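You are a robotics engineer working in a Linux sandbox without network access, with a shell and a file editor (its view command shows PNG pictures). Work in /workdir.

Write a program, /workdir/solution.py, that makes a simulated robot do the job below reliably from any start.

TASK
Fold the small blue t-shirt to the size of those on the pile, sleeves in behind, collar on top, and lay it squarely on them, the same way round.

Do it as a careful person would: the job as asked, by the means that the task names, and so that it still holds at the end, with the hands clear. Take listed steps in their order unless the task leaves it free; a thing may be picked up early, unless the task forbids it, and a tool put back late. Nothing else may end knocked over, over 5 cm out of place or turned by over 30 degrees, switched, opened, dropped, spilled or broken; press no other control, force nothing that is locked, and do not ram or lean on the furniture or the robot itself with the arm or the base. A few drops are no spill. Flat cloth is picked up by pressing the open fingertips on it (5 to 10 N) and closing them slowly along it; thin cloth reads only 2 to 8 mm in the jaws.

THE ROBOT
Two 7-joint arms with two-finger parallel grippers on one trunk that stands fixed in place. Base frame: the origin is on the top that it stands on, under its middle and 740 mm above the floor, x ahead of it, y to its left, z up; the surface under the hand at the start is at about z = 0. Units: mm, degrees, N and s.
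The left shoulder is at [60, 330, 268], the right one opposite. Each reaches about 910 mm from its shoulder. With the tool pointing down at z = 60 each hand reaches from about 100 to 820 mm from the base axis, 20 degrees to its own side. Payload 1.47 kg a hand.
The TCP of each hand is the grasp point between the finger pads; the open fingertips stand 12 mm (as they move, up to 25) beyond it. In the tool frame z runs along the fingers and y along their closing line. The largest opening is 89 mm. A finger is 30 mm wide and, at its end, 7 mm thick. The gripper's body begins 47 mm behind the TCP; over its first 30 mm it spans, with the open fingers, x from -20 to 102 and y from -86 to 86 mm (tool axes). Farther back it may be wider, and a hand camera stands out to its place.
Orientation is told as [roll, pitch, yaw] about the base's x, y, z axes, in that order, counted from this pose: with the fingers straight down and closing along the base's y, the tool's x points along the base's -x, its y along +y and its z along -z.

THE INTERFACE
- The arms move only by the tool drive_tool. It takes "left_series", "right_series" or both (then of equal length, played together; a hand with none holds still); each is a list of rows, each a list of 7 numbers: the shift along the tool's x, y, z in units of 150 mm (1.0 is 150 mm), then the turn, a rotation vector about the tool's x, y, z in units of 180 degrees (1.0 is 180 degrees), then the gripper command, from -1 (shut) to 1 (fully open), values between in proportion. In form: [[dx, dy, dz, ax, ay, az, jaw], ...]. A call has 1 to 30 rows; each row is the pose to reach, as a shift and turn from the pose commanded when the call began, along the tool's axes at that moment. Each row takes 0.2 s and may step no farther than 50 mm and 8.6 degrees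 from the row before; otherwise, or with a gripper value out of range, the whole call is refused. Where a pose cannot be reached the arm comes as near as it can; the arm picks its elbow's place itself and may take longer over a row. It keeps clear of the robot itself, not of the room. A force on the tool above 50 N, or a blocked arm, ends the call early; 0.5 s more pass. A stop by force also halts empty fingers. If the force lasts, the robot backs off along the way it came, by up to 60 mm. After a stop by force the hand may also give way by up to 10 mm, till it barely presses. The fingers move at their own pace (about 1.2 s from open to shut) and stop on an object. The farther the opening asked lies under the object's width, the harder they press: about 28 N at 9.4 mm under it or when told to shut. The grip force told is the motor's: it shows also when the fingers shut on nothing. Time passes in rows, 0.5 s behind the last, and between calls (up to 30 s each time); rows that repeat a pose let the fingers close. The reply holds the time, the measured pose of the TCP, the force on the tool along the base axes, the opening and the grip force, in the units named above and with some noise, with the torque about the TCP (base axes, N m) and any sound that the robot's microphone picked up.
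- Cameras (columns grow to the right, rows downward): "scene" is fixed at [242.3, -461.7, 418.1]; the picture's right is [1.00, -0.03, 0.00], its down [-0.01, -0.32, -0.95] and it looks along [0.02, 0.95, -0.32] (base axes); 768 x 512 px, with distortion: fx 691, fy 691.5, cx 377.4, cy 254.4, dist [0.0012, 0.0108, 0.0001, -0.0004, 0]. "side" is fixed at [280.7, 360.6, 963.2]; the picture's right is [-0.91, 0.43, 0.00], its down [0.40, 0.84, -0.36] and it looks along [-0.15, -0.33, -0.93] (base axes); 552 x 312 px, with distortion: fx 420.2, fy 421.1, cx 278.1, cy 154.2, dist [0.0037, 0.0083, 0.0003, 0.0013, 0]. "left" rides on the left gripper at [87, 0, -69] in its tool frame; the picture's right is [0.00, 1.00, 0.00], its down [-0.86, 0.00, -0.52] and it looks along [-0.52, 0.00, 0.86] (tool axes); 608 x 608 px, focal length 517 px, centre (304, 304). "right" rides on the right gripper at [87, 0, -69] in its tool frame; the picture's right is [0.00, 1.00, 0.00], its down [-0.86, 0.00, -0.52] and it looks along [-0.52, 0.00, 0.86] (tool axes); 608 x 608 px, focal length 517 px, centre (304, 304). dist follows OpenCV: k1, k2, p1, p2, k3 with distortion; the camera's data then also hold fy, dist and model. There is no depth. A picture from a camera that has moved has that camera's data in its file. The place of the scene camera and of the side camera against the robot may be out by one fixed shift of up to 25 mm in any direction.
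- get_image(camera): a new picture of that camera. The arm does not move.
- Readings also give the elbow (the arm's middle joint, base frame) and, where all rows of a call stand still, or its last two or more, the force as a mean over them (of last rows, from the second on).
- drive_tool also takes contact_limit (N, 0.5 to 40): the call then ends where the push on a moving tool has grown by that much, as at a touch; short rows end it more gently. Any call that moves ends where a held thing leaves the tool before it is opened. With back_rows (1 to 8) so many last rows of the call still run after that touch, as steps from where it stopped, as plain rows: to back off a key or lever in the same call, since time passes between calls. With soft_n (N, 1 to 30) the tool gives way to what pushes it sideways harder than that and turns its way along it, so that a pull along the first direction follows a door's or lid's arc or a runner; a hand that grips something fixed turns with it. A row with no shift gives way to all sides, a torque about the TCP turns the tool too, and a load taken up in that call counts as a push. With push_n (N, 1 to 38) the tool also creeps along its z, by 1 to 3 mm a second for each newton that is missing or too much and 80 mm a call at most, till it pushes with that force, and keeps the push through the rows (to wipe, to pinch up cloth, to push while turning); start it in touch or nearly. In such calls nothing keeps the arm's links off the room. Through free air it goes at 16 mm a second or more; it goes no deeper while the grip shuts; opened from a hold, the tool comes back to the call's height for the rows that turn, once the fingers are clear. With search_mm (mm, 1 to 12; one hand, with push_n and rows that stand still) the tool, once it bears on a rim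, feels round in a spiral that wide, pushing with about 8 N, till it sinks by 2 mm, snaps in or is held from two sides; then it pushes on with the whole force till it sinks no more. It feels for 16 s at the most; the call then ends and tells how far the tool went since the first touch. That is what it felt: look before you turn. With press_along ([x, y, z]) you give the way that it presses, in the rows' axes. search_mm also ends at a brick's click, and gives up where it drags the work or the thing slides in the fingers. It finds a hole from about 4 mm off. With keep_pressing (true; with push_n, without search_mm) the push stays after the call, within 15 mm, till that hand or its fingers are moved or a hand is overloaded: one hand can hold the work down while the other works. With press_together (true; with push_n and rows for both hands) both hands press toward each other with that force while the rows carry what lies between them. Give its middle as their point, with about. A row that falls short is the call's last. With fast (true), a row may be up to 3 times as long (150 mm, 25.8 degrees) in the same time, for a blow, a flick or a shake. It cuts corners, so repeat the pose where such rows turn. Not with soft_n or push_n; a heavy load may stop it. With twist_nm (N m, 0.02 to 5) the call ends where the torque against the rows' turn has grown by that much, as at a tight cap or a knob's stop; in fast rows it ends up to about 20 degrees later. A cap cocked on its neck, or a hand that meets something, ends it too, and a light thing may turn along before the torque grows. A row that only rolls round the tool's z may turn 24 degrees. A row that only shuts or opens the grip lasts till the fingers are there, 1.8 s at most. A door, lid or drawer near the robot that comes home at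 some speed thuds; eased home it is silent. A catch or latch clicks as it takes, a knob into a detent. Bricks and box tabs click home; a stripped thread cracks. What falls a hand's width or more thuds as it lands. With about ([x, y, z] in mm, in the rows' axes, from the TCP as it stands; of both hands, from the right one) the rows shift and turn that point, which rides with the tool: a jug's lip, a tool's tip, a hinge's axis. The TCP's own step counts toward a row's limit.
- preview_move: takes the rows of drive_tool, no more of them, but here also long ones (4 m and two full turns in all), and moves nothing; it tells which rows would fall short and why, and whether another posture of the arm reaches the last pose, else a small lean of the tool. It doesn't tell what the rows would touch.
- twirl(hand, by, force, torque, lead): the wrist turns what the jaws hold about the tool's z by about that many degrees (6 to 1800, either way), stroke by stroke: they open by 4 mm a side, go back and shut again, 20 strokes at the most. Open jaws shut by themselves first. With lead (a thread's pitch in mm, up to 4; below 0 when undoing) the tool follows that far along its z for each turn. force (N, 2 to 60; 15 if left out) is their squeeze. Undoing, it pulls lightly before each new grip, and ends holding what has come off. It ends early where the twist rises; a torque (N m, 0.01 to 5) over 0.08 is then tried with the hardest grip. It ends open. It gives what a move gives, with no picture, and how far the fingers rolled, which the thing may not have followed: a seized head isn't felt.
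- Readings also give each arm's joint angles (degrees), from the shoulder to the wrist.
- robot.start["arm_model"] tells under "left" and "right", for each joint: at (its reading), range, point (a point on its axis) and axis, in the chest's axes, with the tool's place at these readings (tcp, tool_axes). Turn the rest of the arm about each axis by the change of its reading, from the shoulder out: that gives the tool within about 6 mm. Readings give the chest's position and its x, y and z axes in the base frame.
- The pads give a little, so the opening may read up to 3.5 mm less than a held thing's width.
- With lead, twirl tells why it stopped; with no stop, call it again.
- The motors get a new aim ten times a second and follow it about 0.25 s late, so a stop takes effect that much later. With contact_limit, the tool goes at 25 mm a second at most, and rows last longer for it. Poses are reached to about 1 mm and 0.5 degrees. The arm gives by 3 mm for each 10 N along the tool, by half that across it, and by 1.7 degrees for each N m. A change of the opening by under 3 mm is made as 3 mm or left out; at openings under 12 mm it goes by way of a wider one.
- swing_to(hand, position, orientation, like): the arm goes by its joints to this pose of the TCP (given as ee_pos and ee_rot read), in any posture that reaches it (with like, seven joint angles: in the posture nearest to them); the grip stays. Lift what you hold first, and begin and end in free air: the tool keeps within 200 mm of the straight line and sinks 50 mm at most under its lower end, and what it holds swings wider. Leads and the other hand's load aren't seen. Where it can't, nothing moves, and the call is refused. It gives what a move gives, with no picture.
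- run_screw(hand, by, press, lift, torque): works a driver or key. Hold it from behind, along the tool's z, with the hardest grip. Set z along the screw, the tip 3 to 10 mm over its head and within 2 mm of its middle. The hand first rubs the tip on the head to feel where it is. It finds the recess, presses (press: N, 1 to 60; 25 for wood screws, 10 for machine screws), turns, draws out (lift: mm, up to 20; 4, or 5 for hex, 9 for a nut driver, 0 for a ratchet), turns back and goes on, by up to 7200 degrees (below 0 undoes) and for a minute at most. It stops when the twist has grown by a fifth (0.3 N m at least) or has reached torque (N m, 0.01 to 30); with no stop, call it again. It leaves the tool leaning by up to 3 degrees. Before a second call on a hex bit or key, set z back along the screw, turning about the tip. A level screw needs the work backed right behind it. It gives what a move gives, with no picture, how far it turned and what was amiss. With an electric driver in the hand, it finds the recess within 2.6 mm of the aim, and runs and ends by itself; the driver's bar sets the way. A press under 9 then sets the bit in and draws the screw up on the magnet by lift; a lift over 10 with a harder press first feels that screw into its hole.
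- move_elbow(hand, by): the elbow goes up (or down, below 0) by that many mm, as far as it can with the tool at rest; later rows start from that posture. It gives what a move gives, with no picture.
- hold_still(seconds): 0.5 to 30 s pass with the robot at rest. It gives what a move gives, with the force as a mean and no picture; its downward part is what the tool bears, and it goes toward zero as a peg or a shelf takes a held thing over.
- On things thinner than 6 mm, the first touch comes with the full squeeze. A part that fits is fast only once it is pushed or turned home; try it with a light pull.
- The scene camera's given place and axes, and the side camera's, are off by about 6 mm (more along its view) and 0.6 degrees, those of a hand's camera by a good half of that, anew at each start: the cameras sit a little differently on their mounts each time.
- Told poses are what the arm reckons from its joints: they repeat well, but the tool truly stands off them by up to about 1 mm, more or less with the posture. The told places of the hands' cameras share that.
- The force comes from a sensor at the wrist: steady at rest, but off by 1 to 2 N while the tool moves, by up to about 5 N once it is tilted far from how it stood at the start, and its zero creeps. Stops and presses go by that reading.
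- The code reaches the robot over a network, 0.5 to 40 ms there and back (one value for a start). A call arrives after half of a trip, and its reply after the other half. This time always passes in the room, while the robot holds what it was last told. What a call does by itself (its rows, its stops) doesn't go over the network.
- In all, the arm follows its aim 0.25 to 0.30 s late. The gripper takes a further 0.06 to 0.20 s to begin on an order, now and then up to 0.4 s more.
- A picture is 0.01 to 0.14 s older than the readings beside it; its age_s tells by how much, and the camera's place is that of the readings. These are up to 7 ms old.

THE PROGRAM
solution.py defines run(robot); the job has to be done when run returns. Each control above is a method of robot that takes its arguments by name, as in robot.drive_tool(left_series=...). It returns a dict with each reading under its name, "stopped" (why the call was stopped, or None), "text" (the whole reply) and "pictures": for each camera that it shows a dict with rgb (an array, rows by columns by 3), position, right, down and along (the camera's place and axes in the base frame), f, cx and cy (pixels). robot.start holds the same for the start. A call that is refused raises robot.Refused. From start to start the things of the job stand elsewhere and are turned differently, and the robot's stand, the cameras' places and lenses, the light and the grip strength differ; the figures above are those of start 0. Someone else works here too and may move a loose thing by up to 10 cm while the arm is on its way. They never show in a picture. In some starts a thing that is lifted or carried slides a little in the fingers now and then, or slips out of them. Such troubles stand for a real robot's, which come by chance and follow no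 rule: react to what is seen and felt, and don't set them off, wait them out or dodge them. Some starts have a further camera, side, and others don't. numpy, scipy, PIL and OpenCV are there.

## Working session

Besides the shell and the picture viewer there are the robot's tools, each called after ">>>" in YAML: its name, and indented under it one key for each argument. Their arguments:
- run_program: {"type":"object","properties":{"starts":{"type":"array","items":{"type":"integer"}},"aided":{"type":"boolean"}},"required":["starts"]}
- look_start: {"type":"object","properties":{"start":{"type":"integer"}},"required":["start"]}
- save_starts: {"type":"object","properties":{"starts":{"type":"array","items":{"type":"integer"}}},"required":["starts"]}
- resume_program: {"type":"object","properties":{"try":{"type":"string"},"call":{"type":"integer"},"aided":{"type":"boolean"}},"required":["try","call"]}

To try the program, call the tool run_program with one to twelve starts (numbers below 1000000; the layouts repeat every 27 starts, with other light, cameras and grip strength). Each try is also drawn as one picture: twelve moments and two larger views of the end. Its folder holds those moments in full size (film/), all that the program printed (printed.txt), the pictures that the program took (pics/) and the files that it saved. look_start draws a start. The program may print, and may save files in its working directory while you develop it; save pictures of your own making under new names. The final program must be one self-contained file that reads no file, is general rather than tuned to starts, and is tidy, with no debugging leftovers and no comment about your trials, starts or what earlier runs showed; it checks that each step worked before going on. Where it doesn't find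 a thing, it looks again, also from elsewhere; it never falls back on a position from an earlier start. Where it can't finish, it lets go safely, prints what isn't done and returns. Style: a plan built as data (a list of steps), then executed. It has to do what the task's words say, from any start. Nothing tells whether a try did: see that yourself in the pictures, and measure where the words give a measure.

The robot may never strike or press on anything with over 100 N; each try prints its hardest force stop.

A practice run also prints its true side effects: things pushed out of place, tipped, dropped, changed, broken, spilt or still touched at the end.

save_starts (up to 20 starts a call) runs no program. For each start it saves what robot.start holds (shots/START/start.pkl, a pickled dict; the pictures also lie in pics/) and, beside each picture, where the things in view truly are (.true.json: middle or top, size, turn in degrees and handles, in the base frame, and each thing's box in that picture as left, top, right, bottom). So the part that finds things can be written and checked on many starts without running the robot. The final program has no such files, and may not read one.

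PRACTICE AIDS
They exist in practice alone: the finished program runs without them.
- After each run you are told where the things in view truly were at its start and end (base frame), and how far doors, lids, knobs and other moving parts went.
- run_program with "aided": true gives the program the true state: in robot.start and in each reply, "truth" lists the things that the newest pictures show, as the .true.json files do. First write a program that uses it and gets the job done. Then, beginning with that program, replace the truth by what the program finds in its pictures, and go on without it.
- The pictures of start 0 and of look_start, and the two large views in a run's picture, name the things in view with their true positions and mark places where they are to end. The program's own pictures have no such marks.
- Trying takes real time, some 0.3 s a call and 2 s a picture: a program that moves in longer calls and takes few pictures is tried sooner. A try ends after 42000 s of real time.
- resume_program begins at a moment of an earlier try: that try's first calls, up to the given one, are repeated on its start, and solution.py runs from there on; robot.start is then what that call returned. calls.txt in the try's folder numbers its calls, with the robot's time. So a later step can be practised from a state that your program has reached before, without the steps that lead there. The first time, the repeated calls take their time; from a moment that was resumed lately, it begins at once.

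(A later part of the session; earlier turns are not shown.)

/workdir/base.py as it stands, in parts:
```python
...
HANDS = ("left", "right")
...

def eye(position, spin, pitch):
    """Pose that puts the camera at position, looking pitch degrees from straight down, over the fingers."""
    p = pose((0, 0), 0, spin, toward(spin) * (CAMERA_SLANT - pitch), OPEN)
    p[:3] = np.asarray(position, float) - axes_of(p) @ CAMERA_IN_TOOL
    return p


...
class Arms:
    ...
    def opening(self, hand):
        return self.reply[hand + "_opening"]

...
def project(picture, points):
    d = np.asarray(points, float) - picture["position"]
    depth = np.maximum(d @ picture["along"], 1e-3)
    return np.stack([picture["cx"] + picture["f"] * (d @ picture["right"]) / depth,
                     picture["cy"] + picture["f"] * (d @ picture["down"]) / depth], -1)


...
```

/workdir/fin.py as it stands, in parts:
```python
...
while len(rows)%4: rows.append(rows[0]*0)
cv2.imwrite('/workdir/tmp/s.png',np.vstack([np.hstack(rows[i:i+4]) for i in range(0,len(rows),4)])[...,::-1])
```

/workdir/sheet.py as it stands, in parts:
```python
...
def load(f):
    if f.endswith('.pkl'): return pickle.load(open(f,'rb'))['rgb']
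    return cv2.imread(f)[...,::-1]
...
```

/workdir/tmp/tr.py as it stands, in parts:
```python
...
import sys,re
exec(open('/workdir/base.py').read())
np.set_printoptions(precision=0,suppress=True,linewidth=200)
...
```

```bash
cd /workdir; cat > tmp/hang.py <<'E'
import sys,glob,pickle
exec(open('/workdir/base.py').read())
ims=[]
for a in sys.argv[1:]:
    run,st=a.split(':')
    for f in sorted(glob.glob(f'/workdir/runs/{run}_start{st}/v_*stack_scene*')):
        P=pickle.load(open(f,'rb')); S=P['state']
        h=[np.array(S[x+'_ee_pos']) for x in HANDS if S[x+'_opening']<12]
        c=np.mean(h,0)-[0,0,130]; uv=project(P,c); d=(c-P['position'])@P['along']; r=P['f']*190/d
        M=np.array([[200/r,0,200-uv[0]*200/r],[0,200/r,200-uv[1]*200/r]])
        im=cv2.warpAffine(P['rgb'],M,(400,400),flags=cv2.INTER_CUBIC); im=(255*np.clip(im/255.*1.3,0,1)**0.8).astype(np.uint8)
        cv2.putText(im,a,(4,16),0,0.6,(255,0,0),2); ims.append(im)
while len(ims)%4: ims.append(ims[0]*0)
cv2.imwrite('/workdir/tmp/s.png',np.vstack([np.hstack(ims[i:i+4]) for i in range(0,len(ims),4)])[...,::-1])
E
rm -f tmp/s.png; python tmp/hang.py 016:22 016:24 016:12 016:3 016:18 016:11 016:5 015:22 015:18 015:10 015:9 015:11; cat tmp/tr.py; python tmp/tr.py 016 22 24 12 3 18 11 5; which gcc cc g++ clang
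```

```text
"""tr.py RUN starts: transfer in the pile's frame"""
import sys,re
exec(open('/workdir/base.py').read())
np.set_printoptions(precision=0,suppress=True,linewidth=200)
for st in sys.argv[2:]:
    L=open(f'/workdir/runs/{sys.argv[1]}_start{st}/log.txt').read().split('\n')
    m=[float(x) for x in re.findall(r'-?[\d.]+',[x for x in L if x.startswith('PILE')][0])]; c=np.array(m[:2]); a=m[2]
    f=lambda p: np.r_[(np.array(p[:2])-c)@toward(a+90),-(np.array(p[:2])-c)@toward(a),p[2]].round().astype(int)
    i=max(i for i,l in enumerate(L) if l.startswith('STEP lay')); print('==',st,'angle',round(a))
    for l in L[i:]:
        if l.startswith(('PACKET','FINAL','    NOTE')): print(l[:150])
        if re.match(r'#.* (pinch n=5|stack|put_down)',l) and 'pic' not in l:
            hs=re.findall(r'([lr]):\[(\S+) (\S+) (\S+)\] \[([^\]]*)\] F(\[[^\]]*\]) o(\S+)',l); print(l.split(']')[1].split(' l:')[0],*[f"{h[0]}{f(list(map(float,h[1:4])))} r[{h[4]}] o{h[6]}" for h in hs]); show=1
        elif l.startswith('      T'):
            if globals().get('show'): print('        ',*[n+str(f(list(map(float,p.split())))) for n,p in zip('hHsSN',re.findall(r'\[([^\]]*)\]',l)[:5])])
            show=0
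== 22 angle 16
PACKET 174.0 219.0 0.94 15.3
 pinch n=5 l[ 453 -386   36] r[-0 0 103] o4.8 r[ 315 -376   34] r[0 -25 103] o5.4
         h[ 417 -206    8] H[ 378 -206   14] s[ 403 -255   10] S[ 357 -280   23] N[ 396 -185    2]
 stack n=11 l[ 459 -302  337] r[7 7 103] o4.4 r[ 327 -288  339] r[-14 -14 105] o5.1
         h[ 456 -277  119] H[ 339 -271  123] s[ 395 -312  151] S[ 362 -291  187] N[ 379 -318   97]
 stack n=12 l[  77 -144  336] r[-8 30 104] o4.1 r[ -60 -149  333] r[0 0 106] o5.1
         h[  49 -138  123] H[ -88 -124  117] s[  -5 -158  133] S[ -27 -139  191] N[  -9 -188  104]
 stack n=3 l[  76 -143  334] r[-8 30 104] o4.1 r[ -60 -149  333] r[0 0 106] o5.1
         h[  47 -136  122] H[ -90 -127  117] s[  -8 -161  133] S[ -28 -141  190] N[ -10 -189  104]
 put_down n=13 l[ 67  77 105] r[3 9 106] o4.1 r[-69  84 111] r[-15 -13 108] o5.1
         h[ 52 -86  66] H[-101  -80   50] s[-15 -86  65] S[-36 -43  76] N[ -10 -121   63]
FINAL [ -5.7 -11. ] 34.8 pile logo [  1.6 144. ]
== 24 angle 14
PACKET 170.0 221.0 0.93 4.4
 pinch n=5 r:[379 90 33.0 r[ 374 -112   33] r[-0 0 112] o6.0
         h[ 392 -280   17] H[ 417 -277   23] s[ 353 -222   10] S[ 433 -211   25] N[ 399 -312    2]
 stack n=10 r:[451 118 339.7 r[ 384 -188  340] r[0 -0 112] o6.0
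         h[ 359 -225  135] H[ 403 -221  143] s[ 348 -189  194] S[ 434 -204  196] N[ 377 -178   89]
 stack n=22 r:[504 -264 336.6 r[   1 -147  337] r[-0 0 -76] o4.8
         h[  30 -124  126] H[ -15 -119  139] s[  34 -153  189] S[ -52 -135  187] N[   1 -160   84]
 stack n=3 r:[504 -265 336.9 r[   0 -147  337] r[-0 0 -76] o4.8
         h[  27 -125  125] H[ -18 -120  139] s[  31 -154  188] S[ -55 -134  188] N[  -5 -160   85]
 put_down n=13 r:[283 -319 106.6 r[  1  80 107] r[-0 0 -76] o4.8
         h[ 28 -90  64] H[-23 -72  81] s[ 31 -38  87] S[-58 -35  77] N[ -10 -130   49]
FINAL [ 13.3 -30.8] 26.3 pile logo [  1.2 144.5]
== 12 angle 14
PACKET 178.0 227.0 0.92 3.0
 pinch n=5 l[ 422 -434   30] r[9 13 104] o3.3 r[ 282 -432   30] r[9 -3 102] o4.5
         h[ 378 -258   14] H[ 322 -255   17] s[ 360 -297   13] S[ 328 -318   19] N[ 352 -220    2]
 stack n=11 l[ 417 -337  345] r[-10 2 102] o2.7 r[ 281 -343  346] r[7 -19 102] o3.9
         h[ 398 -316  141] H[ 329 -293  155] s[ 359 -346  169] S[ 337 -322  185] N[ 338 -350   97]
 stack n=12 l[  71 -142  342] r[-6 19 103] o2.7 r[ -67 -143  342] r[-7 -7 105] o3.9
         h[ 45 -98 145] H[ -22 -108  141] s[  15 -154  160] S[   1 -129  159] N[  -1 -151   90]
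 stack n=3 l[  71 -142  342] r[-6 19 103] o2.7 r[ -67 -143  342] r[-7 -7 105] o3.9
         h[  44 -114  143] H[ -25 -118  139] s[  11 -166  160] S[  -2 -139  158] N[  -3 -174   90]
 put_down n=13 l[ 69  73 110] r[30 8 106] o2.7 r[-68  85 108] r[-2 -10 105] o3.9
         h[ 56 -65  73] H[-26 -64  65] s[ 26 -70  80] S[  8 -79  68] N[   3 -131   51]
    NOTE left hand out of reach, approached as far as the arm can: row 6 (row 6: the arm would meet the other arm; short by 6.0 mm and 0.0 degrees)
    NOTE left hand out of reach, approached as far as the arm can: row 1 (row 1: the arm would meet the other arm; short by 5.0 mm and 0.0 degrees)
== 3 angle -13
PACKET 186.0 225.0 0.94 4.0
 pinch n=5 r:[349 91 30.3 r[384 114  30] r[-0 -0 99] o3.9
         h[409 -46  25] H[494 -18  16] s[406   6  11] S[468  27  16] N[460 -87   2]
 stack n=10 r:[427 103 339.0 r[413  41 339] r[0 0 99] o3.9
         h[397   5 126] H[506  21 142] s[397  33 160] S[466  27 149] N[421  38  81]
 stack n=20 r:[519 -342 336.6 r[   0 -148  337] r[-0 0 -103] o3.6
         h[  20 -126  114] H[-53 -88 132] s[  18 -155  147] S[ -45 -134  132] N[ -10 -160   77]
 stack n=3 r:[519 -342 336.4 r[   0 -148  336] r[-0 0 -103] o3.6
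         h[  26 -122  115] H[-37 -78 131] s[  20 -150  146] S[ -43 -124  132] N[  -6 -149   77]
 put_down n=13 r:[296 -291 102.7 r[  0  81 103] r[-0 0 -103] o3.6
         h[ 41 -72  86] H[-46 -50  64] s[ 20 -79  85] S[-43 -96  63] N[  -2 -127   45]
FINAL [ 10.  -28.3] 31.4 pile logo [  0.9 143.6]
== 18 angle 26
PACKET 164.0 215.0 0.95 3.6
 pinch n=5 r:[385 -12 32.7 r[ 272 -242   33] r[0 0 -90] o5.5
         h[ 183 -393    6] H[ 208 -408   20] s[ 200 -358    7] S[ 207 -305   16] N[ 187 -416    2]
 stack n=9 r:[465 -13 323.5 r[ 237 -314  324] r[-0 -0 -90] o5.1
         h[ 199 -291  110] H[ 237 -343  119] s[ 236 -291  142] S[ 205 -290  186] N[ 255 -289   86]
 stack n=19 r:[418 -299 321.6 r[   0 -147  322] r[0 0 116] o4.7
         h[  28 -137  104] H[ -28 -107  118] s[  -4 -154  137] S[  30 -149  179] N[ -21 -152   83]
 stack n=3 r:[419 -299 321.9 r[  -1 -148  322] r[0 0 116] o4.7
         h[  29 -139  104] H[ -28 -115  116] s[  -2 -160  137] S[  31 -152  179] N[ -21 -163   83]
 put_down n=13 r:[221 -400 102.8 r[ -6  74 103] r[6 -8 116] o4.7
         h[  54 -104   68] H[-26 -62  82] s[  4 -77  98] S[ 44 -35  84] N[ -16 -117   61]
FINAL [ -6.8 -23.7] 16.8 pile logo [  1.8 143. ]
== 11 angle -3
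PACKET 192.0 224.0 0.93 0.5
 pinch n=5 l[364 -73  29] r[-0 -0 -134] o4.8
         h[ 242 -174   10] H[ 280 -231   23] s[ 298 -108    9] S[ 313 -187   11] N[ 237 -226    2]
 stack n=11 l[ 310 -135  344] r[-0 -0 -134] o4.8
         h[ 245 -126  104] H[ 340 -199  110] s[ 295 -117  182] S[ 328 -174  133] N[ 323 -138   99]
 stack n=17 l[   2 -145  343] r[-10 -0 88] o4.5
         h[  45 -108  101] H[ -62 -116  108] s[  28 -154  176] S[ -34 -135  126] N[  -6 -161   98]
 stack n=3 l[   2 -145  343] r[-10 -0 88] o4.5
         h[  51 -111  102] H[ -55 -113  107] s[  32 -155  176] S[ -28 -138  124] N[   1 -163   98]
 put_down n=13 l[ -2  80 109] r[0 0 88] o4.5
         h[ 51 -92  66] H[-56 -94  69] s[ 32 -61  89] S[ -30 -107   70] N[  -4 -126   66]
== 5 angle -26
PACKET 188.0 231.0 0.91 2.9
 pinch n=5 l[ 383 -247   30] r[-9 -16 -144] o0.0 r[ 256 -170   32] r[-10 0 -146] o4.4
         h[420 -48   7] H[365 -55  12] s[ 339 -128   21] S[ 360 -101   10] N[427 -23   2]
PACKET 192.0 231.0 0.9 3.5
 pinch n=5 l[ 378 -255   31] r[-9 -15 -145] o2.5 r[ 249 -178   33] r[-9 0 -146] o5.5
         h[412 -60   6] H[358 -67  12] s[ 332 -139   21] S[ 352 -113   10] N[419 -34   3]
 stack n=11 l[ 415 -173  344] r[-0 -0 -146] o2.1 r[285 -99 348] r[2 19 -146] o4.8
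         h[ 466 -154  118] H[325 -90 172] s[ 343 -128  248] S[ 392 -142  137] N[ 323 -154   98]
 stack n=11 l[  74 -147  343] r[0 0 -116] o2.1 r[ -78 -147  349] r[2 20 -115] o4.8
         h[ 100 -111  112] H[ -52 -117  172] s[ -13 -144  248] S[  40 -131  130] N[ -29 -182   99]
 stack n=3 l[  74 -147  343] r[0 0 -116] o2.1 r[ -78 -146  349] r[2 20 -115] o4.8
         h[  99 -111  112] H[ -51 -115  172] s[ -13 -144  248] S[  40 -132  130] N[ -28 -184   99]
 put_down n=13 l[ 71  86 102] r[-0 -0 -116] o2.1 r[-82  80 110] r[-9 17 -117] o4.8
         h[ 91 -87  45] H[-49 -32  67] s[-10  16  78] S[ 51 -97  63] N[ -13 -135   55]
FINAL [  5.9 -17.9] 34.0 pile logo [  1.3 143.8]which: no gcc in (/usr/local/sbin:/usr/local/bin:/usr/sbin:/usr/bin:/sbin:/bin)
which: no cc in (/usr/local/sbin:/usr/local/bin:/usr/sbin:/usr/bin:/sbin:/bin)
which: no g++ in (/usr/local/sbin:/usr/local/bin:/usr/sbin:/usr/bin:/sbin:/bin)
which: no clang in (/usr/local/sbin:/usr/local/bin:/usr/sbin:/usr/bin:/sbin:/bin)
```

View /workdir/tmp/s.png

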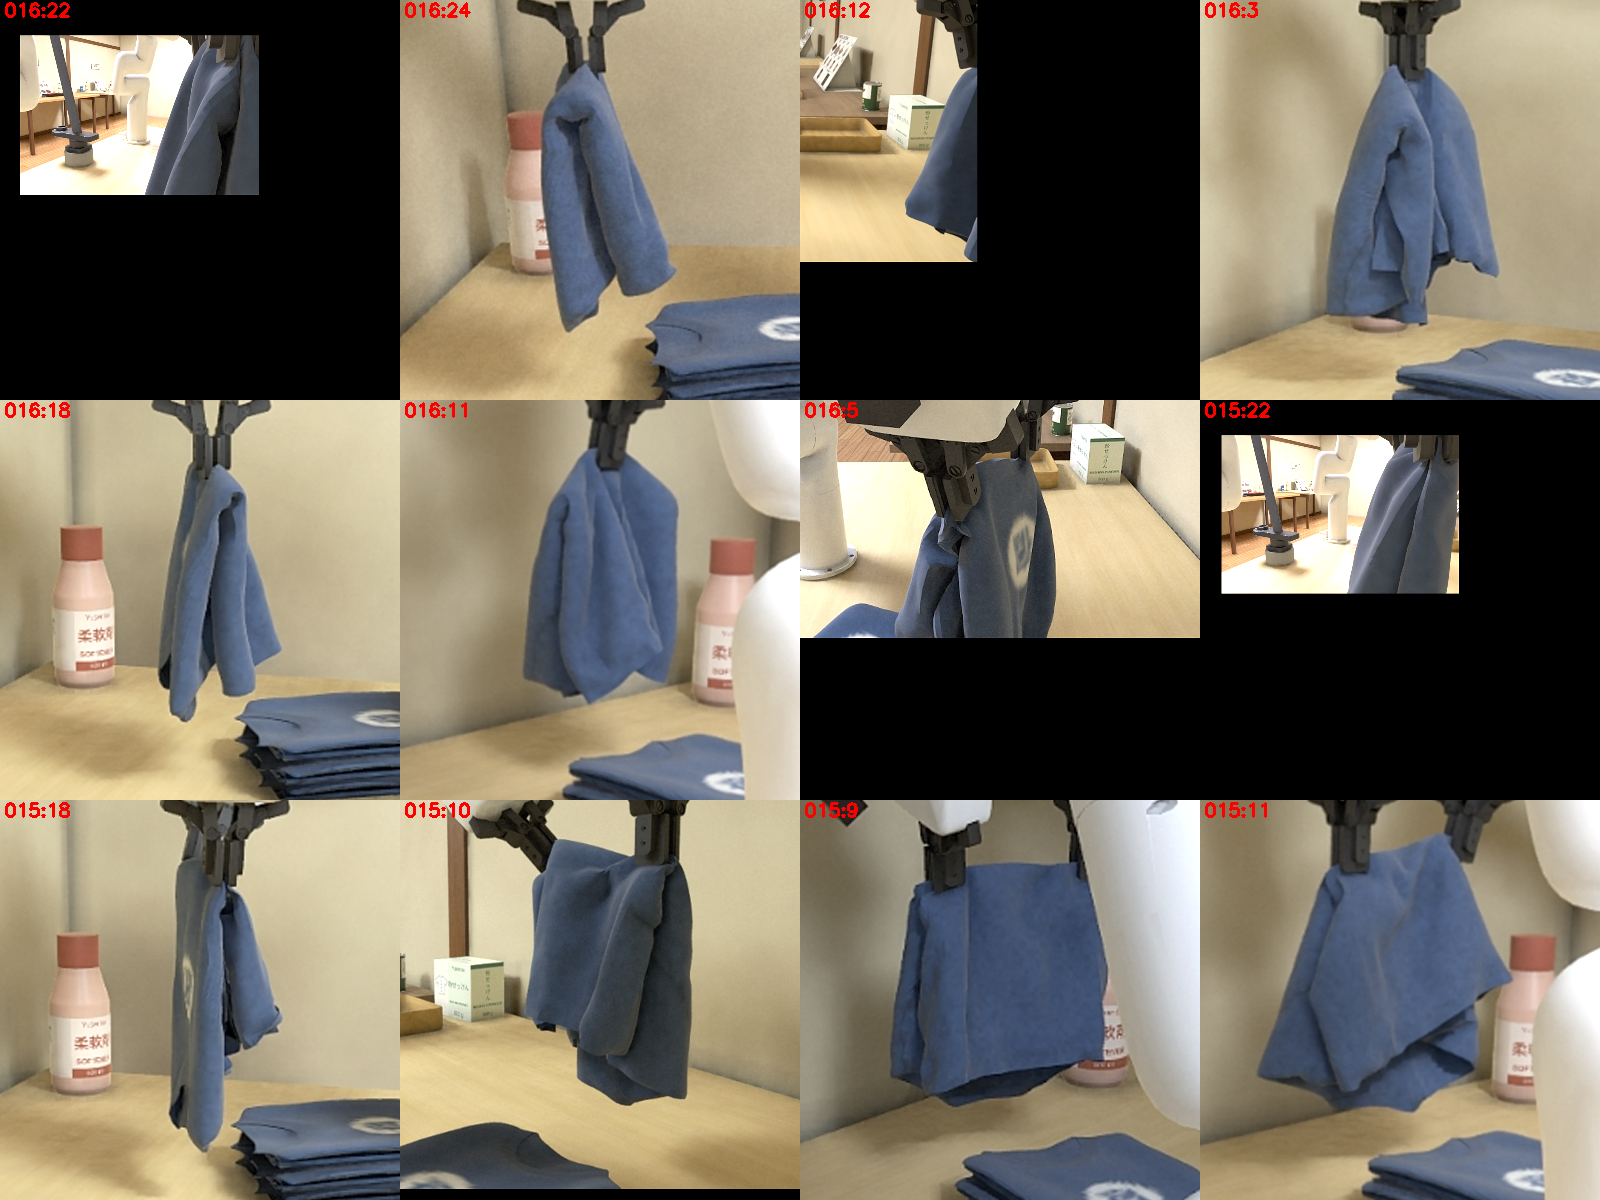

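```bash
cd /workdir; rm -f tmp/s.png; python stg.py 016 2 9 0.55 22 24 12 18 10 0; for s in 22 24 12 18 10 0 3 21 11 5 15; do echo == $s; grep -E "^(FRAME|SIDE|PACKET|CUFFS)" runs/016_start$s/log.txt | cut -c1-230 | sed 's/\. / /g; s/  */ /g'; done
```

```text
== 22
FRAME [575.7 41.1] 6.3 L [131 225 201 155 155 153 157 155.] R [109 209 205 157 157 155 155 159.] top [31 23 11 9 9 7 -3 15 25.] bottom [441 439 439 439 439 437 437 437 437.]
CUFFS {1: array([217., 116.]), -1: array([211., 130.])}
FRAME [572.8 49.2] 7.2 L [143 223 211 161 157 155 157 153.] R [127 219 223 165 161 157 155 157.] top [33 23 9 11 9 5 -3 13 21.] bottom [433 433 433 431 431 431 431 429 429.]
CUFFS {1: array([221., 112.]), -1: array([225., 130.])}
FRAME [572.8 49.2] 7.2 L [143 223 211 161 157 155 157 153.] R [127 219 223 165 161 157 155 157.] top [33 23 9 11 9 5 -3 13 21.] bottom [433 433 433 431 431 431 431 429 429.]
SIDE 1 crease 91 cuff [221 112.] corner [157 427.]
FRAME [567.3 59.7] 7.3 L [87 77 77 79 79 79 77 73.] R [121 217 223 161 157 153 155 157.] top [33 23 7 11 9 5 -3 11 31.] bottom [435 437 437 437 437 437 439 443 285.]
SIDE 1 crease 91 cuff [ 79 130.] corner [ 75 439.]
FRAME [567.3 59.7] 7.3 L [87 77 77 79 79 79 77 73.] R [121 217 223 161 157 153 155 157.] top [33 23 7 11 9 5 -3 11 31.] bottom [435 437 437 437 437 437 439 443 285.]
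SIDE -1 crease 91 cuff [227 136.] corner [159 435.]
FRAME [564.6 55.2] 7.3 L [93 75 75 75 75 75 75 69.] R [89 95 91 95 93 93 91 87.] top [33 21 7 11 7 5 -3 15 31.] bottom [441 437 437 435 435 435 435 439 89.]
SIDE -1 crease 91 cuff [ 93 130.] corner [ 87 439.]
FRAME [570.1 59 ] 11.8 L [ 97 87 89 91 -299 -299 -299 -299.] R [ 85 87 85 87 -299 -299 -299 -299.] top [ 5 3 5 11 13 7 3 3 29.] bottom [215 215 213 213 213 211 209 209 207.]
PACKET 176.0 213.0 0.96 8.6
FRAME [570.1 59 ] 11.8 L [ 97 87 89 91 -299 -299 -299 -299.] R [ 85 87 85 87 -299 -299 -299 -299.] top [ 5 3 5 11 13 7 3 3 29.] bottom [215 215 213 213 213 211 209 209 207.]
PACKET 176.0 213.0 0.96 8.6
FRAME [414.5 39.4] -167.0 L [ 101 85 87 87 -299 -299 -299 -299.] R [ 85 87 85 83 -299 -299 -299 -299.] top [21 19 11 11 11 7 1 9 25.] bottom [215 217 219 221 223 219 219 217 213.]
PACKET 174.0 219.0 0.94 15.3
FRAME [414.5 39.4] -167.0 L [ 101 85 87 87 -299 -299 -299 -299.] R [ 85 87 85 83 -299 -299 -299 -299.] top [21 19 11 11 11 7 1 9 25.] bottom [215 217 219 221 223 219 219 217 213.]
PACKET 174.0 219.0 0.94 15.3
== 24
FRAME [595.1 146.6] 12.6 L [147 197 179 153 155 155 153 153.] R [131 227 217 157 157 155 153 153.] top [31 21 15 9 11 5 3 13 21.] bottom [441 439 439 439 441 441 439 439 439.]
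CUFFS {1: array([199., 106.]), -1: array([223., 130.])}
FRAME [589.6 147.1] 13.7 L [161 211 187 159 155 157 155 155.] R [151 237 223 163 161 157 155 153.] top [29 19 7 9 11 9 3 9 17.] bottom [431 431 431 429 429 429 429 429 427.]
CUFFS {1: array([213., 104.]), -1: array([231., 120.])}
FRAME [589.6 147.1] 13.7 L [161 211 187 159 155 157 155 155.] R [151 237 223 163 161 157 155 153.] top [29 19 7 9 11 9 3 9 17.] bottom [431 431 431 429 429 429 429 429 427.]
SIDE 1 crease 91 cuff [213 104.] corner [156 425.]
FRAME [578.8 172.1] 17.5 L [79 79 81 83 83 83 83 85.] R [133 231 227 161 159 157 155 155.] top [29 17 9 11 11 7 -1 13 25.] bottom [439 439 439 439 439 437 435 435 439.]
SIDE 1 crease 91 cuff [ 81 130.] corner [ 85 435.]
FRAME [578.8 172.1] 17.5 L [79 79 81 83 83 83 83 85.] R [133 231 227 161 159 157 155 155.] top [29 17 9 11 11 7 -1 13 25.] bottom [439 439 439 439 439 437 435 435 439.]
SIDE -1 crease 91 cuff [235 136.] corner [154 439.]
FRAME [582.6 157.7] 15.4 L [83 81 83 81 79 73 67 67.] R [81 85 85 87 87 91 89 89.] top [35 17 11 9 9 9 1 15 27.] bottom [439 435 435 437 435 435 437 441 235.]
SIDE -1 crease 91 cuff [ 85 130.] corner [ 88 437.]
FRAME [576 167.8] 21.8 L [ 87 85 85 83 -299 -299 -299 -299.] R [ 85 85 85 87 -299 -299 -299 -299.] top [35 19 9 9 9 7 3 13 25.] bottom [213 217 215 219 221 221 221 221 217.]
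PACKET 170.0 221.0 0.93 4.4
FRAME [576 167.8] 21.8 L [ 87 85 85 83 -299 -299 -299 -299.] R [ 85 85 85 87 -299 -299 -299 -299.] top [35 19 9 9 9 7 3 13 25.] bottom [213 217 215 219 221 221 221 221 217.]
PACKET 170.0 221.0 0.93 4.4
FRAME [576 167.8] 21.8 L [ 87 85 85 83 -299 -299 -299 -299.] R [ 85 85 85 87 -299 -299 -299 -299.] top [35 19 9 9 9 7 3 13 25.] bottom [213 217 215 219 221 221 221 221 217.]
PACKET 170.0 221.0 0.93 4.4
== 12
FRAME [583.5 41.4] 7.1 L [133 209 195 151 151 153 153 151.] R [107 167 207 159 155 151 145 149.] top [33 23 7 9 11 5 -3 13 23.] bottom [441 441 441 441 437 437 437 435 433.]
CUFFS {1: array([209., 106.]), -1: array([211., 134.])}
FRAME [581.1 40.1] 7.1 L [153 223 209 159 157 153 153 141.] R [117 223 215 163 161 155 147 149.] top [33 23 9 11 13 7 -3 9 19.] bottom [431 431 429 429 427 427 427 425 425.]
CUFFS {1: array([223., 106.]), -1: array([217., 128.])}
FRAME [581.1 40.1] 7.1 L [153 223 209 159 157 153 153 141.] R [117 223 215 163 161 155 147 149.] top [33 23 9 11 13 7 -3 9 19.] bottom [431 431 429 429 427 427 427 425 425.]
SIDE 1 crease 90 cuff [223 106.] corner [153 423.]
FRAME [574.4 54.9] 8.2 L [85 81 81 81 81 81 79 81.] R [127 225 215 161 159 155 147 151.] top [31 21 5 11 9 7 -3 9 33.] bottom [435 435 435 435 433 433 435 433 421.]
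SIDE 1 crease 90 cuff [ 81 130.] corner [ 79 435.]
FRAME [574.4 54.9] 8.2 L [85 81 81 81 81 81 79 81.] R [127 225 215 161 159 155 147 151.] top [31 21 5 11 9 7 -3 9 33.] bottom [435 435 435 435 433 433 435 433 421.]
SIDE -1 crease 90 cuff [223 130.] corner [155 433.]
FRAME [573.3 53.2] 7.3 L [89 87 85 81 77 71 65 59.] R [83 89 89 91 93 97 99 97.] top [37 17 5 9 11 5 -3 13 31.] bottom [433 433 433 435 433 435 437 427 221.]
SIDE -1 crease 90 cuff [ 91 130.] corner [ 99 433.]
FRAME [564.4 58.2] 10.5 L [ 91 91 87 87 -299 -299 -299 -299.] R [ 85 91 91 85 -299 -299 -299 -299.] top [27 17 9 9 9 7 -1 15 31.] bottom [211 213 213 213 213 213 211 209 209.]
PACKET 180.0 213.0 0.92 1.2
FRAME [564.4 58.2] 10.5 L [ 91 91 87 87 -299 -299 -299 -299.] R [ 85 91 91 85 -299 -299 -299 -299.] top [27 17 9 9 9 7 -1 15 31.] bottom [211 213 213 213 213 213 211 209 209.]
PACKET 180.0 213.0 0.92 1.2
FRAME [399.9 35.2] -167.1 L [ 91 93 87 83 -299 -299 -299 -299.] R [ 89 87 89 85 -299 -299 -299 -299.] top [31 17 9 9 9 7 1 15 31.] bottom [215 219 225 229 231 231 223 223 221.]
PACKET 178.0 227.0 0.92 3.0
FRAME [399.9 35.2] -167.1 L [ 91 93 87 83 -299 -299 -299 -299.] R [ 89 87 89 85 -299 -299 -299 -299.] top [31 17 9 9 9 7 1 15 31.] bottom [215 219 225 229 231 231 223 223 221.]
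PACKET 178.0 227.0 0.92 3.0
== 18
FRAME [611.4 -16.7] 1.6 L [143 169 155 151 155 155 157 157.] R [131 177 179 153 155 157 153 151.] top [25 17 5 11 13 9 1 11 19.] bottom [431 433 429 429 429 427 427 427 427.]
CUFFS {1: array([171., 94.]), -1: array([175., 104.])}
FRAME [607.1 -25.5] -0.1 L [155 191 169 161 159 155 155 153.] R [147 183 183 155 157 159 155 149.] top [23 15 3 11 15 13 11 1 17.] bottom [423 423 423 423 423 421 421 421 421.]
CUFFS {1: array([191., 104.]), -1: array([183., 104.])}
FRAME [605.3 -34.2] -1.3 L [ 157 201 169 159 159 155 155 -299.] R [ 153 185 185 159 159 159 153 -299.] top [23 13 -1 9 15 15 11 1 17.] bottom [417 417 417 415 417 415 415 415 417.]
CUFFS {1: array([201., 102.]), -1: array([185., 100.])}
FRAME [605.3 -34.2] -1.3 L [ 157 201 169 159 159 155 155 -299.] R [ 153 185 185 159 159 159 153 -299.] top [23 13 -1 9 15 15 11 1 17.] bottom [417 417 417 415 417 415 415 415 417.]
SIDE 1 crease 91 cuff [201 102.] corner [156 415.]
FRAME [604.2 -10.5] 2.0 L [85 85 85 89 87 85 83 85.] R [139 189 189 153 155 155 155 151.] top [25 15 3 9 13 11 5 -1 13.] bottom [427 427 429 429 427 431 429 431 433.]
SIDE 1 crease 91 cuff [ 85 130.] corner [ 83 431.]
FRAME [604.2 -10.5] 2.0 L [85 85 85 89 87 85 83 85.] R [139 189 189 153 155 155 155 151.] top [25 15 3 9 13 11 5 -1 13.] bottom [427 427 429 429 427 431 429 431 433.]
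SIDE -1 crease 91 cuff [193 114.] corner [153 425.]
FRAME [599.8 -4.2] 2.2 L [79 77 77 79 75 71 67 65.] R [89 87 85 89 89 89 83 91.] top [ 21 9 9 13 13 11 1 11 183.] bottom [431 429 429 427 429 427 431 433 187.]
SIDE -1 crease 91 cuff [ 85 130.] corner [ 88 429.]
FRAME [592.6 -12 ] 0.1 L [ 83 81 81 81 -299 -299 -299 -299.] R [ 85 83 81 87 -299 -299 -299 -299.] top [21 9 3 11 13 11 5 7 19.] bottom [209 211 213 213 215 215 215 215 209.]
PACKET 164.0 215.0 0.95 3.6
FRAME [592.6 -12 ] 0.1 L [ 83 81 81 81 -299 -299 -299 -299.] R [ 85 83 81 87 -299 -299 -299 -299.] top [21 9 3 11 13 11 5 7 19.] bottom [209 211 213 213 215 215 215 215 209.]
PACKET 164.0 215.0 0.95 3.6
FRAME [592.6 -12 ] 0.1 L [ 83 81 81 81 -299 -299 -299 -299.] R [ 85 83 81 87 -299 -299 -299 -299.] top [21 9 3 11 13 11 5 7 19.] bottom [209 211 213 213 215 215 215 215 209.]
PACKET 164.0 215.0 0.95 3.6
== 10
FRAME [ 584 -128.2] -12.1 L [169 181 163 153 155 155 159 133.] R [149 243 221 163 161 157 155 155.] top [27 19 1 7 11 7 7 9 27.] bottom [429 431 429 427 425 425 423 423 421.]
CUFFS {1: array([183., 84.]), -1: array([235., 122.])}
FRAME [ 589.5 -138.1] -13.5 L [169 203 181 163 159 157 157 153.] R [143 239 225 161 157 155 155 153.] top [25 15 5 11 11 11 11 11 15.] bottom [427 427 427 425 425 425 423 425 425.]
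CUFFS {1: array([207., 96.]), -1: array([233., 124.])}
FRAME [ 589.5 -138.1] -13.5 L [169 203 181 163 159 157 157 153.] R [143 239 225 161 157 155 155 153.] top [25 15 5 11 11 11 11 11 15.] bottom [427 427 427 425 425 425 423 425 425.]
SIDE 1 crease 90 cuff [207 96.] corner [155 423.]
FRAME [ 589.5 -117.9] -10.6 L [81 83 83 83 87 87 87 89.] R [135 233 221 157 153 155 155 157.] top [27 15 5 9 11 11 5 13 27.] bottom [433 433 433 433 433 433 437 437 439.]
SIDE 1 crease 90 cuff [ 83 130.] corner [ 88 437.]
FRAME [ 589.5 -117.9] -10.6 L [81 83 83 83 87 87 87 89.] R [135 233 221 157 153 155 155 157.] top [27 15 5 9 11 11 5 13 27.] bottom [433 433 433 433 433 433 437 437 439.]
SIDE -1 crease 90 cuff [229 130.] corner [157 429.]
FRAME [ 577.4 -134.3] -14.6 L [89 89 87 85 83 75 67 63.] R [83 85 81 79 79 85 91 95.] top [25 13 5 9 11 11 9 11 27.] bottom [423 425 427 427 429 433 437 435 285.]
SIDE -1 crease 90 cuff [ 83 130.] corner [ 93 423.]
== 0
FRAME [617.7 193.6] 2.3 L [143 235 207 153 155 155 155 153.] R [107 163 207 159 155 155 153 151.] top [31 23 7 9 11 3 -1 13 21.] bottom [445 443 445 443 443 443 439 439 437.]
CUFFS {1: array([227., 116.]), -1: array([207., 140.])}
FRAME [615.2 199.2] 3.8 L [159 233 217 159 155 153 155 139.] R [115 203 215 167 153 157 155 155.] top [31 23 9 11 11 5 -5 11 21.] bottom [435 435 433 433 433 431 431 429 427.]
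CUFFS {1: array([231., 116.]), -1: array([215., 138.])}
FRAME [615.2 199.2] 3.8 L [159 233 217 159 155 153 155 139.] R [115 203 215 167 153 157 155 155.] top [31 23 9 11 11 5 -5 11 21.] bottom [435 435 433 433 433 431 431 429 427.]
SIDE 1 crease 92 cuff [231 116.] corner [153 427.]
FRAME [612 210.9] 4.2 L [73 77 79 81 77 73 67 65.] R [119 203 215 159 157 155 155 155.] top [ 31 21 5 11 11 5 -3 7 189.] bottom [439 441 439 439 441 439 439 439 225.]
SIDE 1 crease 92 cuff [ 77 130.] corner [ 67 439.]
FRAME [612 210.9] 4.2 L [73 77 79 81 77 73 67 65.] R [119 203 215 159 157 155 155 155.] top [ 31 21 5 11 11 5 -3 7 189.] bottom [439 441 439 439 441 439 439 439 225.]
SIDE -1 crease 92 cuff [219 142.] corner [155 439.]
FRAME [613.8 200.8] 1.2 L [75 71 69 69 65 57 49 45.] R [ 89 93 97 101 107 109 113 113.] top [ 35 19 5 9 11 7 -1 13 539.] bottom [439 439 439 439 441 441 443 303 -79.]
SIDE -1 crease 92 cuff [ 95 130.] corner [111 439.]
FRAME [613 202.7] 1.6 L [73 69 69 67 63 55 49 41.] R [ 91 95 97 103 109 111 109 105.] top [ 35 19 5 9 9 5 -1 15 539.] bottom [439 439 439 441 443 443 433 295 -79.]
SIDE -1 crease 92 cuff [ 97 130.] corner [105 439.]
== 3
FRAME [580.6 130.2] 13.4 L [117 207 187 147 151 153 157 151.] R [105 189 197 157 157 155 155 155.] top [35 25 11 9 9 5 -3 13 23.] bottom [435 433 433 433 429 429 427 427 425.]
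CUFFS {1: array([201., 120.]), -1: array([203., 132.])}
FRAME [577.7 131.2] 14.0 L [153 235 211 159 157 155 157 147.] R [127 225 213 163 161 155 155 155.] top [31 23 11 9 11 7 -5 11 21.] bottom [429 427 427 427 425 423 421 423 419.]
CUFFS {1: array([221., 124.]), -1: array([217., 132.])}
FRAME [577.7 131.2] 14.0 L [153 235 211 159 157 155 157 147.] R [127 225 213 163 161 155 155 155.] top [31 23 11 9 11 7 -5 11 21.] bottom [429 427 427 427 425 423 421 423 419.]
SIDE 1 crease 91 cuff [221 124.] corner [157 417.]
FRAME [575.7 141.1] 14.8 L [ 99 101 99 101 103 111 121 117.] R [131 225 217 163 159 153 153 155.] top [33 23 9 11 9 5 -3 11 23.] bottom [425 427 425 423 423 421 421 419 419.]
SIDE 1 crease 91 cuff [ 99 130.] corner [121 417.]
FRAME [562.7 148.2] 15.8 L [ 97 101 101 103 103 101 93 87.] R [127 229 221 163 161 155 155 155.] top [33 25 9 11 11 7 -3 11 25.] bottom [431 433 431 431 429 429 429 429 429.]
SIDE 1 crease 91 cuff [103 130.] corner [ 84 429.]
FRAME [562.7 148.2] 15.8 L [ 97 101 101 103 103 101 93 87.] R [127 229 221 163 161 155 155 155.] top [33 25 9 11 11 7 -3 11 25.] bottom [431 433 431 431 429 429 429 429 429.]
SIDE -1 crease 91 cuff [227 136.] corner [155 433.]
FRAME [565.1 140 ] 11.7 L [91 93 91 89 87 81 73 63.] R [ 89 93 95 97 103 111 115 121.] top [27 19 7 9 11 7 -3 15 31.] bottom [423 425 425 425 425 427 427 427 343.]
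SIDE -1 crease 91 cuff [ 95 130.] corner [119 431.]
FRAME [558.4 132.6] 11.9 L [93 95 93 91 89 87 75 65.] R [87 91 93 95 95 91 85 77.] top [29 21 5 7 9 7 -1 15 31.] bottom [405 447 431 425 425 425 427 427 357.]
SIDE -1 crease 91 cuff [ 93 130.] corner [ 77 447.]
FRAME [559.8 126.2] 9.6 L [ 93 95 95 91 -299 -299 -299 -299.] R [ 89 91 95 97 -299 -299 -299 -299.] top [29 21 7 9 9 5 -1 15 27.] bottom [225 225 225 225 225 227 227 225 225.]
PACKET 186.0 225.0 0.94 4.0
FRAME [559.8 126.2] 9.6 L [ 93 95 95 91 -299 -299 -299 -299.] R [ 89 91 95 97 -299 -299 -299 -299.] top [29 21 7 9 9 5 -1 15 27.] bottom [225 225 225 225 225 227 227 225 225.]
PACKET 186.0 225.0 0.94 4.0
FRAME [559.8 126.2] 9.6 L [ 93 95 95 91 -299 -299 -299 -299.] R [ 89 91 95 97 -299 -299 -299 -299.] top [29 21 7 9 9 5 -1 15 27.] bottom [225 225 225 225 225 227 227 225 225.]
PACKET 186.0 225.0 0.94 4.0
== 21
FRAME [584.3 11.3] 6.9 L [137 221 201 153 153 153 155 143.] R [111 153 175 153 155 155 153 149.] top [31 21 9 7 7 5 3 19 25.] bottom [437 437 437 437 437 433 433 433 431.]
CUFFS {1: array([219., 108.]), -1: array([157., 182.])}
FRAME [581.5 5.5] 7.2 L [155 225 205 153 153 153 157 63.] R [123 171 189 159 157 153 151 143.] top [31 21 5 9 11 9 -3 13 25.] bottom [425 425 425 425 423 421 421 421 417.]
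CUFFS {1: array([225., 106.]), -1: array([185., 134.])}
FRAME [580.8 6.9] 7.1 L [ 171 235 217 161 155 153 153 -299.] R [ 123 191 213 157 155 155 153 -299.] top [27 15 11 15 11 9 1 3 15.] bottom [417 417 417 417 417 417 419 417 417.]
CUFFS {1: array([231., 110.]), -1: array([209., 132.])}
FRAME [580.8 6.9] 7.1 L [ 171 235 217 161 155 153 153 -299.] R [ 123 191 213 157 155 155 153 -299.] top [27 15 11 15 11 9 1 3 15.] bottom [417 417 417 417 417 417 419 417 417.]
SIDE 1 crease 90 cuff [231 110.] corner [151 415.]
FRAME [584.8 22.1] 8.4 L [ 83 85 85 91 97 117 141 -25.] R [121 195 215 167 157 155 155 111.] top [27 17 9 13 11 9 -1 3 19.] bottom [419 419 421 419 419 415 415 411 409.]
SIDE 1 crease 90 cuff [ 85 130.] corner [147 399.]
FRAME [584.8 23.1] 7.7 L [81 83 87 89 89 89 81 75.] R [123 199 215 161 157 155 155 145.] top [27 15 9 13 11 7 -1 5 25.] bottom [427 427 427 427 425 427 427 425 389.]
SIDE 1 crease 90 cuff [ 85 130.] corner [ 79 425.]
FRAME [584.8 23.1] 7.7 L [81 83 87 89 89 89 81 75.] R [123 199 215 161 157 155 155 145.] top [27 15 9 13 11 7 -1 5 25.] bottom [427 427 427 427 425 427 427 425 389.]
SIDE -1 crease 90 cuff [213 152.] corner [151 423.]
FRAME [585.2 19.4] 5.0 L [79 81 81 83 81 77 69 63.] R [ 95 103 105 111 125 141 159 119.] top [23 13 9 13 13 9 1 9 93.] bottom [423 423 425 425 425 429 429 425 299.]
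SIDE -1 crease 90 cuff [103 130.] corner [163 417.]
FRAME [579.3 13.1] 2.6 L [77 79 79 79 71 63 49 37.] R [ 97 105 107 109 105 99 97 93.] top [ 23 13 9 13 13 9 1 11 131.] bottom [421 425 419 421 425 425 407 333 183.]
SIDE -1 crease 90 cuff [107 130.] corner [100 423.]
FRAME [575.8 -8.2] 0.9 L [ 91 91 91 97 -299 -299 -299 -299.] R [ 83 91 95 57 -299 -299 -299 -299.] top [33 13 7 7 9 15 11 -1 19.] bottom [197 199 203 207 211 215 215 213 213.]
PACKET 184.0 212.0 0.92 8.4
FRAME [575.8 -8.2] 0.9 L [ 91 91 91 97 -299 -299 -299 -299.] R [ 83 91 95 57 -299 -299 -299 -299.] top [33 13 7 7 9 15 11 -1 19.] bottom [197 199 203 207 211 215 215 213 213.]
PACKET 184.0 212.0 0.92 8.4
FRAME [425.6 -15.3] -155.8 L [ 93 93 89 91 -299 -299 -299 -299.] R [ 83 91 95 77 -299 -299 -299 -299.] top [35 17 11 7 13 13 9 1 13.] bottom [199 203 209 215 217 217 221 221 221.]
PACKET 184.0 217.0 0.92 5.5
FRAME [425.6 -15.3] -155.8 L [ 93 93 89 91 -299 -299 -299 -299.] R [ 83 91 95 77 -299 -299 -299 -299.] top [35 17 11 7 13 13 9 1 13.] bottom [199 203 209 215 217 217 221 221 221.]
PACKET 184.0 217.0 0.92 5.5
FRAME [437.3 -23.9] -150.5 L [ 89 93 91 95 -299 -299 -299 -299.] R [ 85 91 95 93 -299 -299 -299 -299.] top [29 19 9 11 13 11 7 -1 13.] bottom [205 209 215 217 221 223 223 221 219.]
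PACKET 186.0 221.0 0.91 1.9
== 11
FRAME [653.2 157.8] -44.2 L [159 203 183 159 161 159 161 161.] R [153 219 219 159 159 159 161 163.] top [19 13 5 11 15 13 5 9 19.] bottom [435 435 435 435 435 435 435 435 435.]
CUFFS {1: array([203., 98.]), -1: array([225., 132.])}
FRAME [645.5 156.3] -44.5 L [165 221 193 163 161 161 159 157.] R [165 237 219 161 161 161 161 161.] top [17 11 3 11 15 15 9 -1 13.] bottom [421 421 421 421 421 421 419 421 421.]
CUFFS {1: array([223., 108.]), -1: array([225., 128.])}
FRAME [645.5 156.3] -44.5 L [165 221 193 163 161 161 159 157.] R [165 237 219 161 161 161 161 161.] top [17 11 3 11 15 15 9 -1 13.] bottom [421 421 421 421 421 421 419 421 421.]
SIDE 1 crease 91 cuff [223 108.] corner [159 421.]
FRAME [664.4 165.9] -41.7 L [ 87 91 93 97 105 111 119 123.] R [153 219 217 157 155 155 155 155.] top [19 11 5 13 13 11 5 1 23.] bottom [425 423 425 423 423 421 423 423 421.]
SIDE 1 crease 91 cuff [ 93 130.] corner [121 423.]
FRAME [662.2 174.3] -40.9 L [ 87 95 97 101 105 107 105 101.] R [153 221 217 159 155 155 155 157.] top [19 13 3 11 13 11 5 1 23.] bottom [433 433 433 431 433 433 433 431 435.]
SIDE 1 crease 91 cuff [ 97 130.] corner [101 435.]
FRAME [662.2 174.3] -40.9 L [ 87 95 97 101 105 107 105 101.] R [153 221 217 159 155 155 155 157.] top [19 13 3 11 13 11 5 1 23.] bottom [433 433 433 431 433 433 433 431 435.]
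SIDE -1 crease 91 cuff [221 138.] corner [155 433.]
FRAME [651 167.] -43.0 L [83 89 91 95 99 99 97 93.] R [77 79 81 85 85 85 83 83.] top [101 9 3 11 11 11 3 3 39.] bottom [439 439 437 435 433 431 431 431 433.]
SIDE -1 crease 91 cuff [ 81 130.] corner [ 83 439.]
FRAME [648.5 161.8] -44.0 L [ 97 95 95 95 -299 -299 -299 -299.] R [ 89 95 95 93 -299 -299 -299 -299.] top [31 7 -1 7 13 13 9 1 17.] bottom [221 221 223 223 225 225 225 225 225.]
PACKET 192.0 224.0 0.93 0.5
FRAME [648.5 161.8] -44.0 L [ 97 95 95 95 -299 -299 -299 -299.] R [ 89 95 95 93 -299 -299 -299 -299.] top [31 7 -1 7 13 13 9 1 17.] bottom [221 221 223 223 225 225 225 225 225.]
PACKET 192.0 224.0 0.93 0.5
FRAME [648.5 161.8] -44.0 L [ 97 95 95 95 -299 -299 -299 -299.] R [ 89 95 95 93 -299 -299 -299 -299.] top [31 7 -1 7 13 13 9 1 17.] bottom [221 221 223 223 225 225 225 225 225.]
PACKET 192.0 224.0 0.93 0.5
== 5
FRAME [682.3 255.4] -14.6 L [ 95 137 171 151 149 149 133 117.] R [ 87 111 175 141 149 149 147 145.] top [41 23 9 5 3 1 -1 19 37.] bottom [443 443 441 441 439 439 437 435 431.]
CUFFS {1: array([157., 130.]), -1: array([175., 146.])}
FRAME [685.5 265.6] -14.3 L [ 99 145 175 155 155 151 129 105.] R [ 93 133 195 155 155 151 149 151.] top [39 23 11 7 7 3 1 15 33.] bottom [437 437 437 435 435 433 431 429 427.]
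CUFFS {1: array([171., 182.]), -1: array([199., 134.])}
FRAME [684.1 278.3] -14.2 L [103 157 187 161 157 151 133 59.] R [ 99 223 215 165 157 153 151 139.] top [33 23 9 9 7 3 -1 15 31.] bottom [425 423 425 423 423 421 421 419 417.]
CUFFS {1: array([187., 154.]), -1: array([217., 126.])}
FRAME [684.1 278.3] -14.2 L [103 157 187 161 157 151 133 59.] R [ 99 223 215 165 157 153 151 139.] top [33 23 9 9 7 3 -1 15 31.] bottom [425 423 425 423 423 421 421 419 417.]
SIDE 1 crease 90 cuff [187 154.] corner [133 409.]
FRAME [691.8 283.1] -14.9 L [ 79 85 87 87 95 113 141 23.] R [ 95 217 211 161 157 155 155 143.] top [37 23 11 7 7 3 -3 17 47.] bottom [423 423 423 423 421 421 417 415 409.]
SIDE 1 crease 90 cuff [ 85 130.] corner [137 399.]
FRAME [692.3 279.8] -16.4 L [83 87 89 91 89 85 73 73.] R [ 99 215 209 163 159 155 155 155.] top [39 23 13 5 5 5 1 13 45.] bottom [429 429 429 429 429 427 425 425 357.]
SIDE 1 crease 90 cuff [ 87 130.] corner [ 73 425.]
FRAME [692.3 279.8] -16.4 L [83 87 89 91 89 85 73 73.] R [ 99 215 209 163 159 155 155 155.] top [39 23 13 5 5 5 1 13 45.] bottom [429 429 429 429 429 427 425 425 357.]
SIDE -1 crease 90 cuff [213 122.] corner [153 425.]
FRAME [693.1 276.2] -15.8 L [83 95 87 87 85 81 71 73.] R [89 89 91 89 87 89 87 89.] top [33 19 7 7 7 3 1 17 45.] bottom [437 435 433 435 435 433 431 431 345.]
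SIDE -1 crease 90 cuff [ 91 130.] corner [ 89 435.]
FRAME [686.9 273.8] -17.6 L [ 85 95 97 99 -299 -299 -299 -299.] R [ 93 95 97 93 -299 -299 -299 -299.] top [31 7 5 7 9 7 3 17 41.] bottom [213 213 215 215 217 217 217 217 217.]
PACKET 192.0 217.0 0.91 4.0
FRAME [686.9 273.8] -17.6 L [ 85 95 97 99 -299 -299 -299 -299.] R [ 93 95 97 93 -299 -299 -299 -299.] top [31 7 5 7 9 7 3 17 41.] bottom [213 213 215 215 217 217 217 217 217.]
PACKET 192.0 217.0 0.91 4.0
FRAME [427.9 391.9] 124.3 L [ 87 97 87 99 -299 -299 -299 -299.] R [ 93 93 95 93 -299 -299 -299 -299.] top [29 19 7 7 7 5 1 15 37.] bottom [219 223 227 233 233 233 231 225 221.]
PACKET 188.0 231.0 0.91 2.9
FRAME [427.9 391.9] 124.3 L [ 87 97 87 99 -299 -299 -299 -299.] R [ 93 93 95 93 -299 -299 -299 -299.] top [29 19 7 7 7 5 1 15 37.] bottom [219 223 227 233 233 233 231 225 221.]
PACKET 188.0 231.0 0.91 2.9
FRAME [434.5 384.1] 123.7 L [ 87 97 89 95 -299 -299 -299 -299.] R [ 93 95 97 93 -299 -299 -299 -299.] top [29 19 7 7 7 5 1 19 41.] bottom [219 225 231 235 235 233 227 225 225.]
PACKET 192.0 231.0 0.9 3.5
== 15
FRAME [469.9 196.9] 21.7 L [125 215 201 153 155 159 161 149.] R [155 233 231 169 163 159 159 157.] top [33 23 9 11 9 5 -3 13 23.] bottom [437 437 437 435 433 443 439 435 431.]
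CUFFS {1: array([209., 130.]), -1: array([235., 132.])}
FRAME [469.3 193.3] 21.8 L [135 235 217 157 157 159 159 119.] R [173 251 235 175 169 163 157 155.] top [31 19 9 11 11 7 -1 11 21.] bottom [431 429 427 429 425 433 433 427 423.]
CUFFS {1: array([225., 126.]), -1: array([247., 128.])}
FRAME [469.3 193.3] 21.8 L [135 235 217 157 157 159 159 119.] R [173 251 235 175 169 163 157 155.] top [31 19 9 11 11 7 -1 11 21.] bottom [431 429 427 429 425 433 433 427 423.]
SIDE 1 crease 92 cuff [225 126.] corner [158 413.]
FRAME [468.7 191.1] 21.5 L [135 235 219 157 159 161 159 117.] R [177 249 233 175 169 163 157 155.] top [29 19 7 11 11 7 -1 9 21.] bottom [429 427 427 427 425 427 431 427 423.]
SIDE 1 crease 92 cuff [227 124.] corner [159 411.]
FRAME [465.9 213.4] 23.4 L [ 93 91 91 93 101 107 117 115.] R [133 229 233 167 161 157 151 151.] top [31 21 7 11 9 5 -1 9 19.] bottom [437 437 437 437 435 435 433 433 431.]
SIDE 1 crease 92 cuff [ 91 130.] corner [118 429.]
FRAME [464 212.5] 23.0 L [ 91 93 93 95 101 103 103 99.] R [161 243 231 169 163 157 151 151.] top [33 21 7 9 9 5 -1 9 21.] bottom [435 435 435 435 433 435 443 441 441.]
SIDE 1 crease 92 cuff [ 91 130.] corner [101 439.]
FRAME [464 212.5] 23.0 L [ 91 93 93 95 101 103 103 99.] R [161 243 231 169 163 157 151 151.] top [33 21 7 9 9 5 -1 9 21.] bottom [435 435 435 435 433 435 443 441 441.]
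SIDE -1 crease 92 cuff [243 130.] corner [153 435.]
FRAME [464 207.8] 21.8 L [ 93 101 93 97 95 95 93 85.] R [75 79 79 79 83 83 85 83.] top [123 13 13 11 9 3 -1 13 29.] bottom [447 445 443 443 441 441 439 441 439.]
SIDE -1 crease 92 cuff [ 79 130.] corner [ 83 445.]
```

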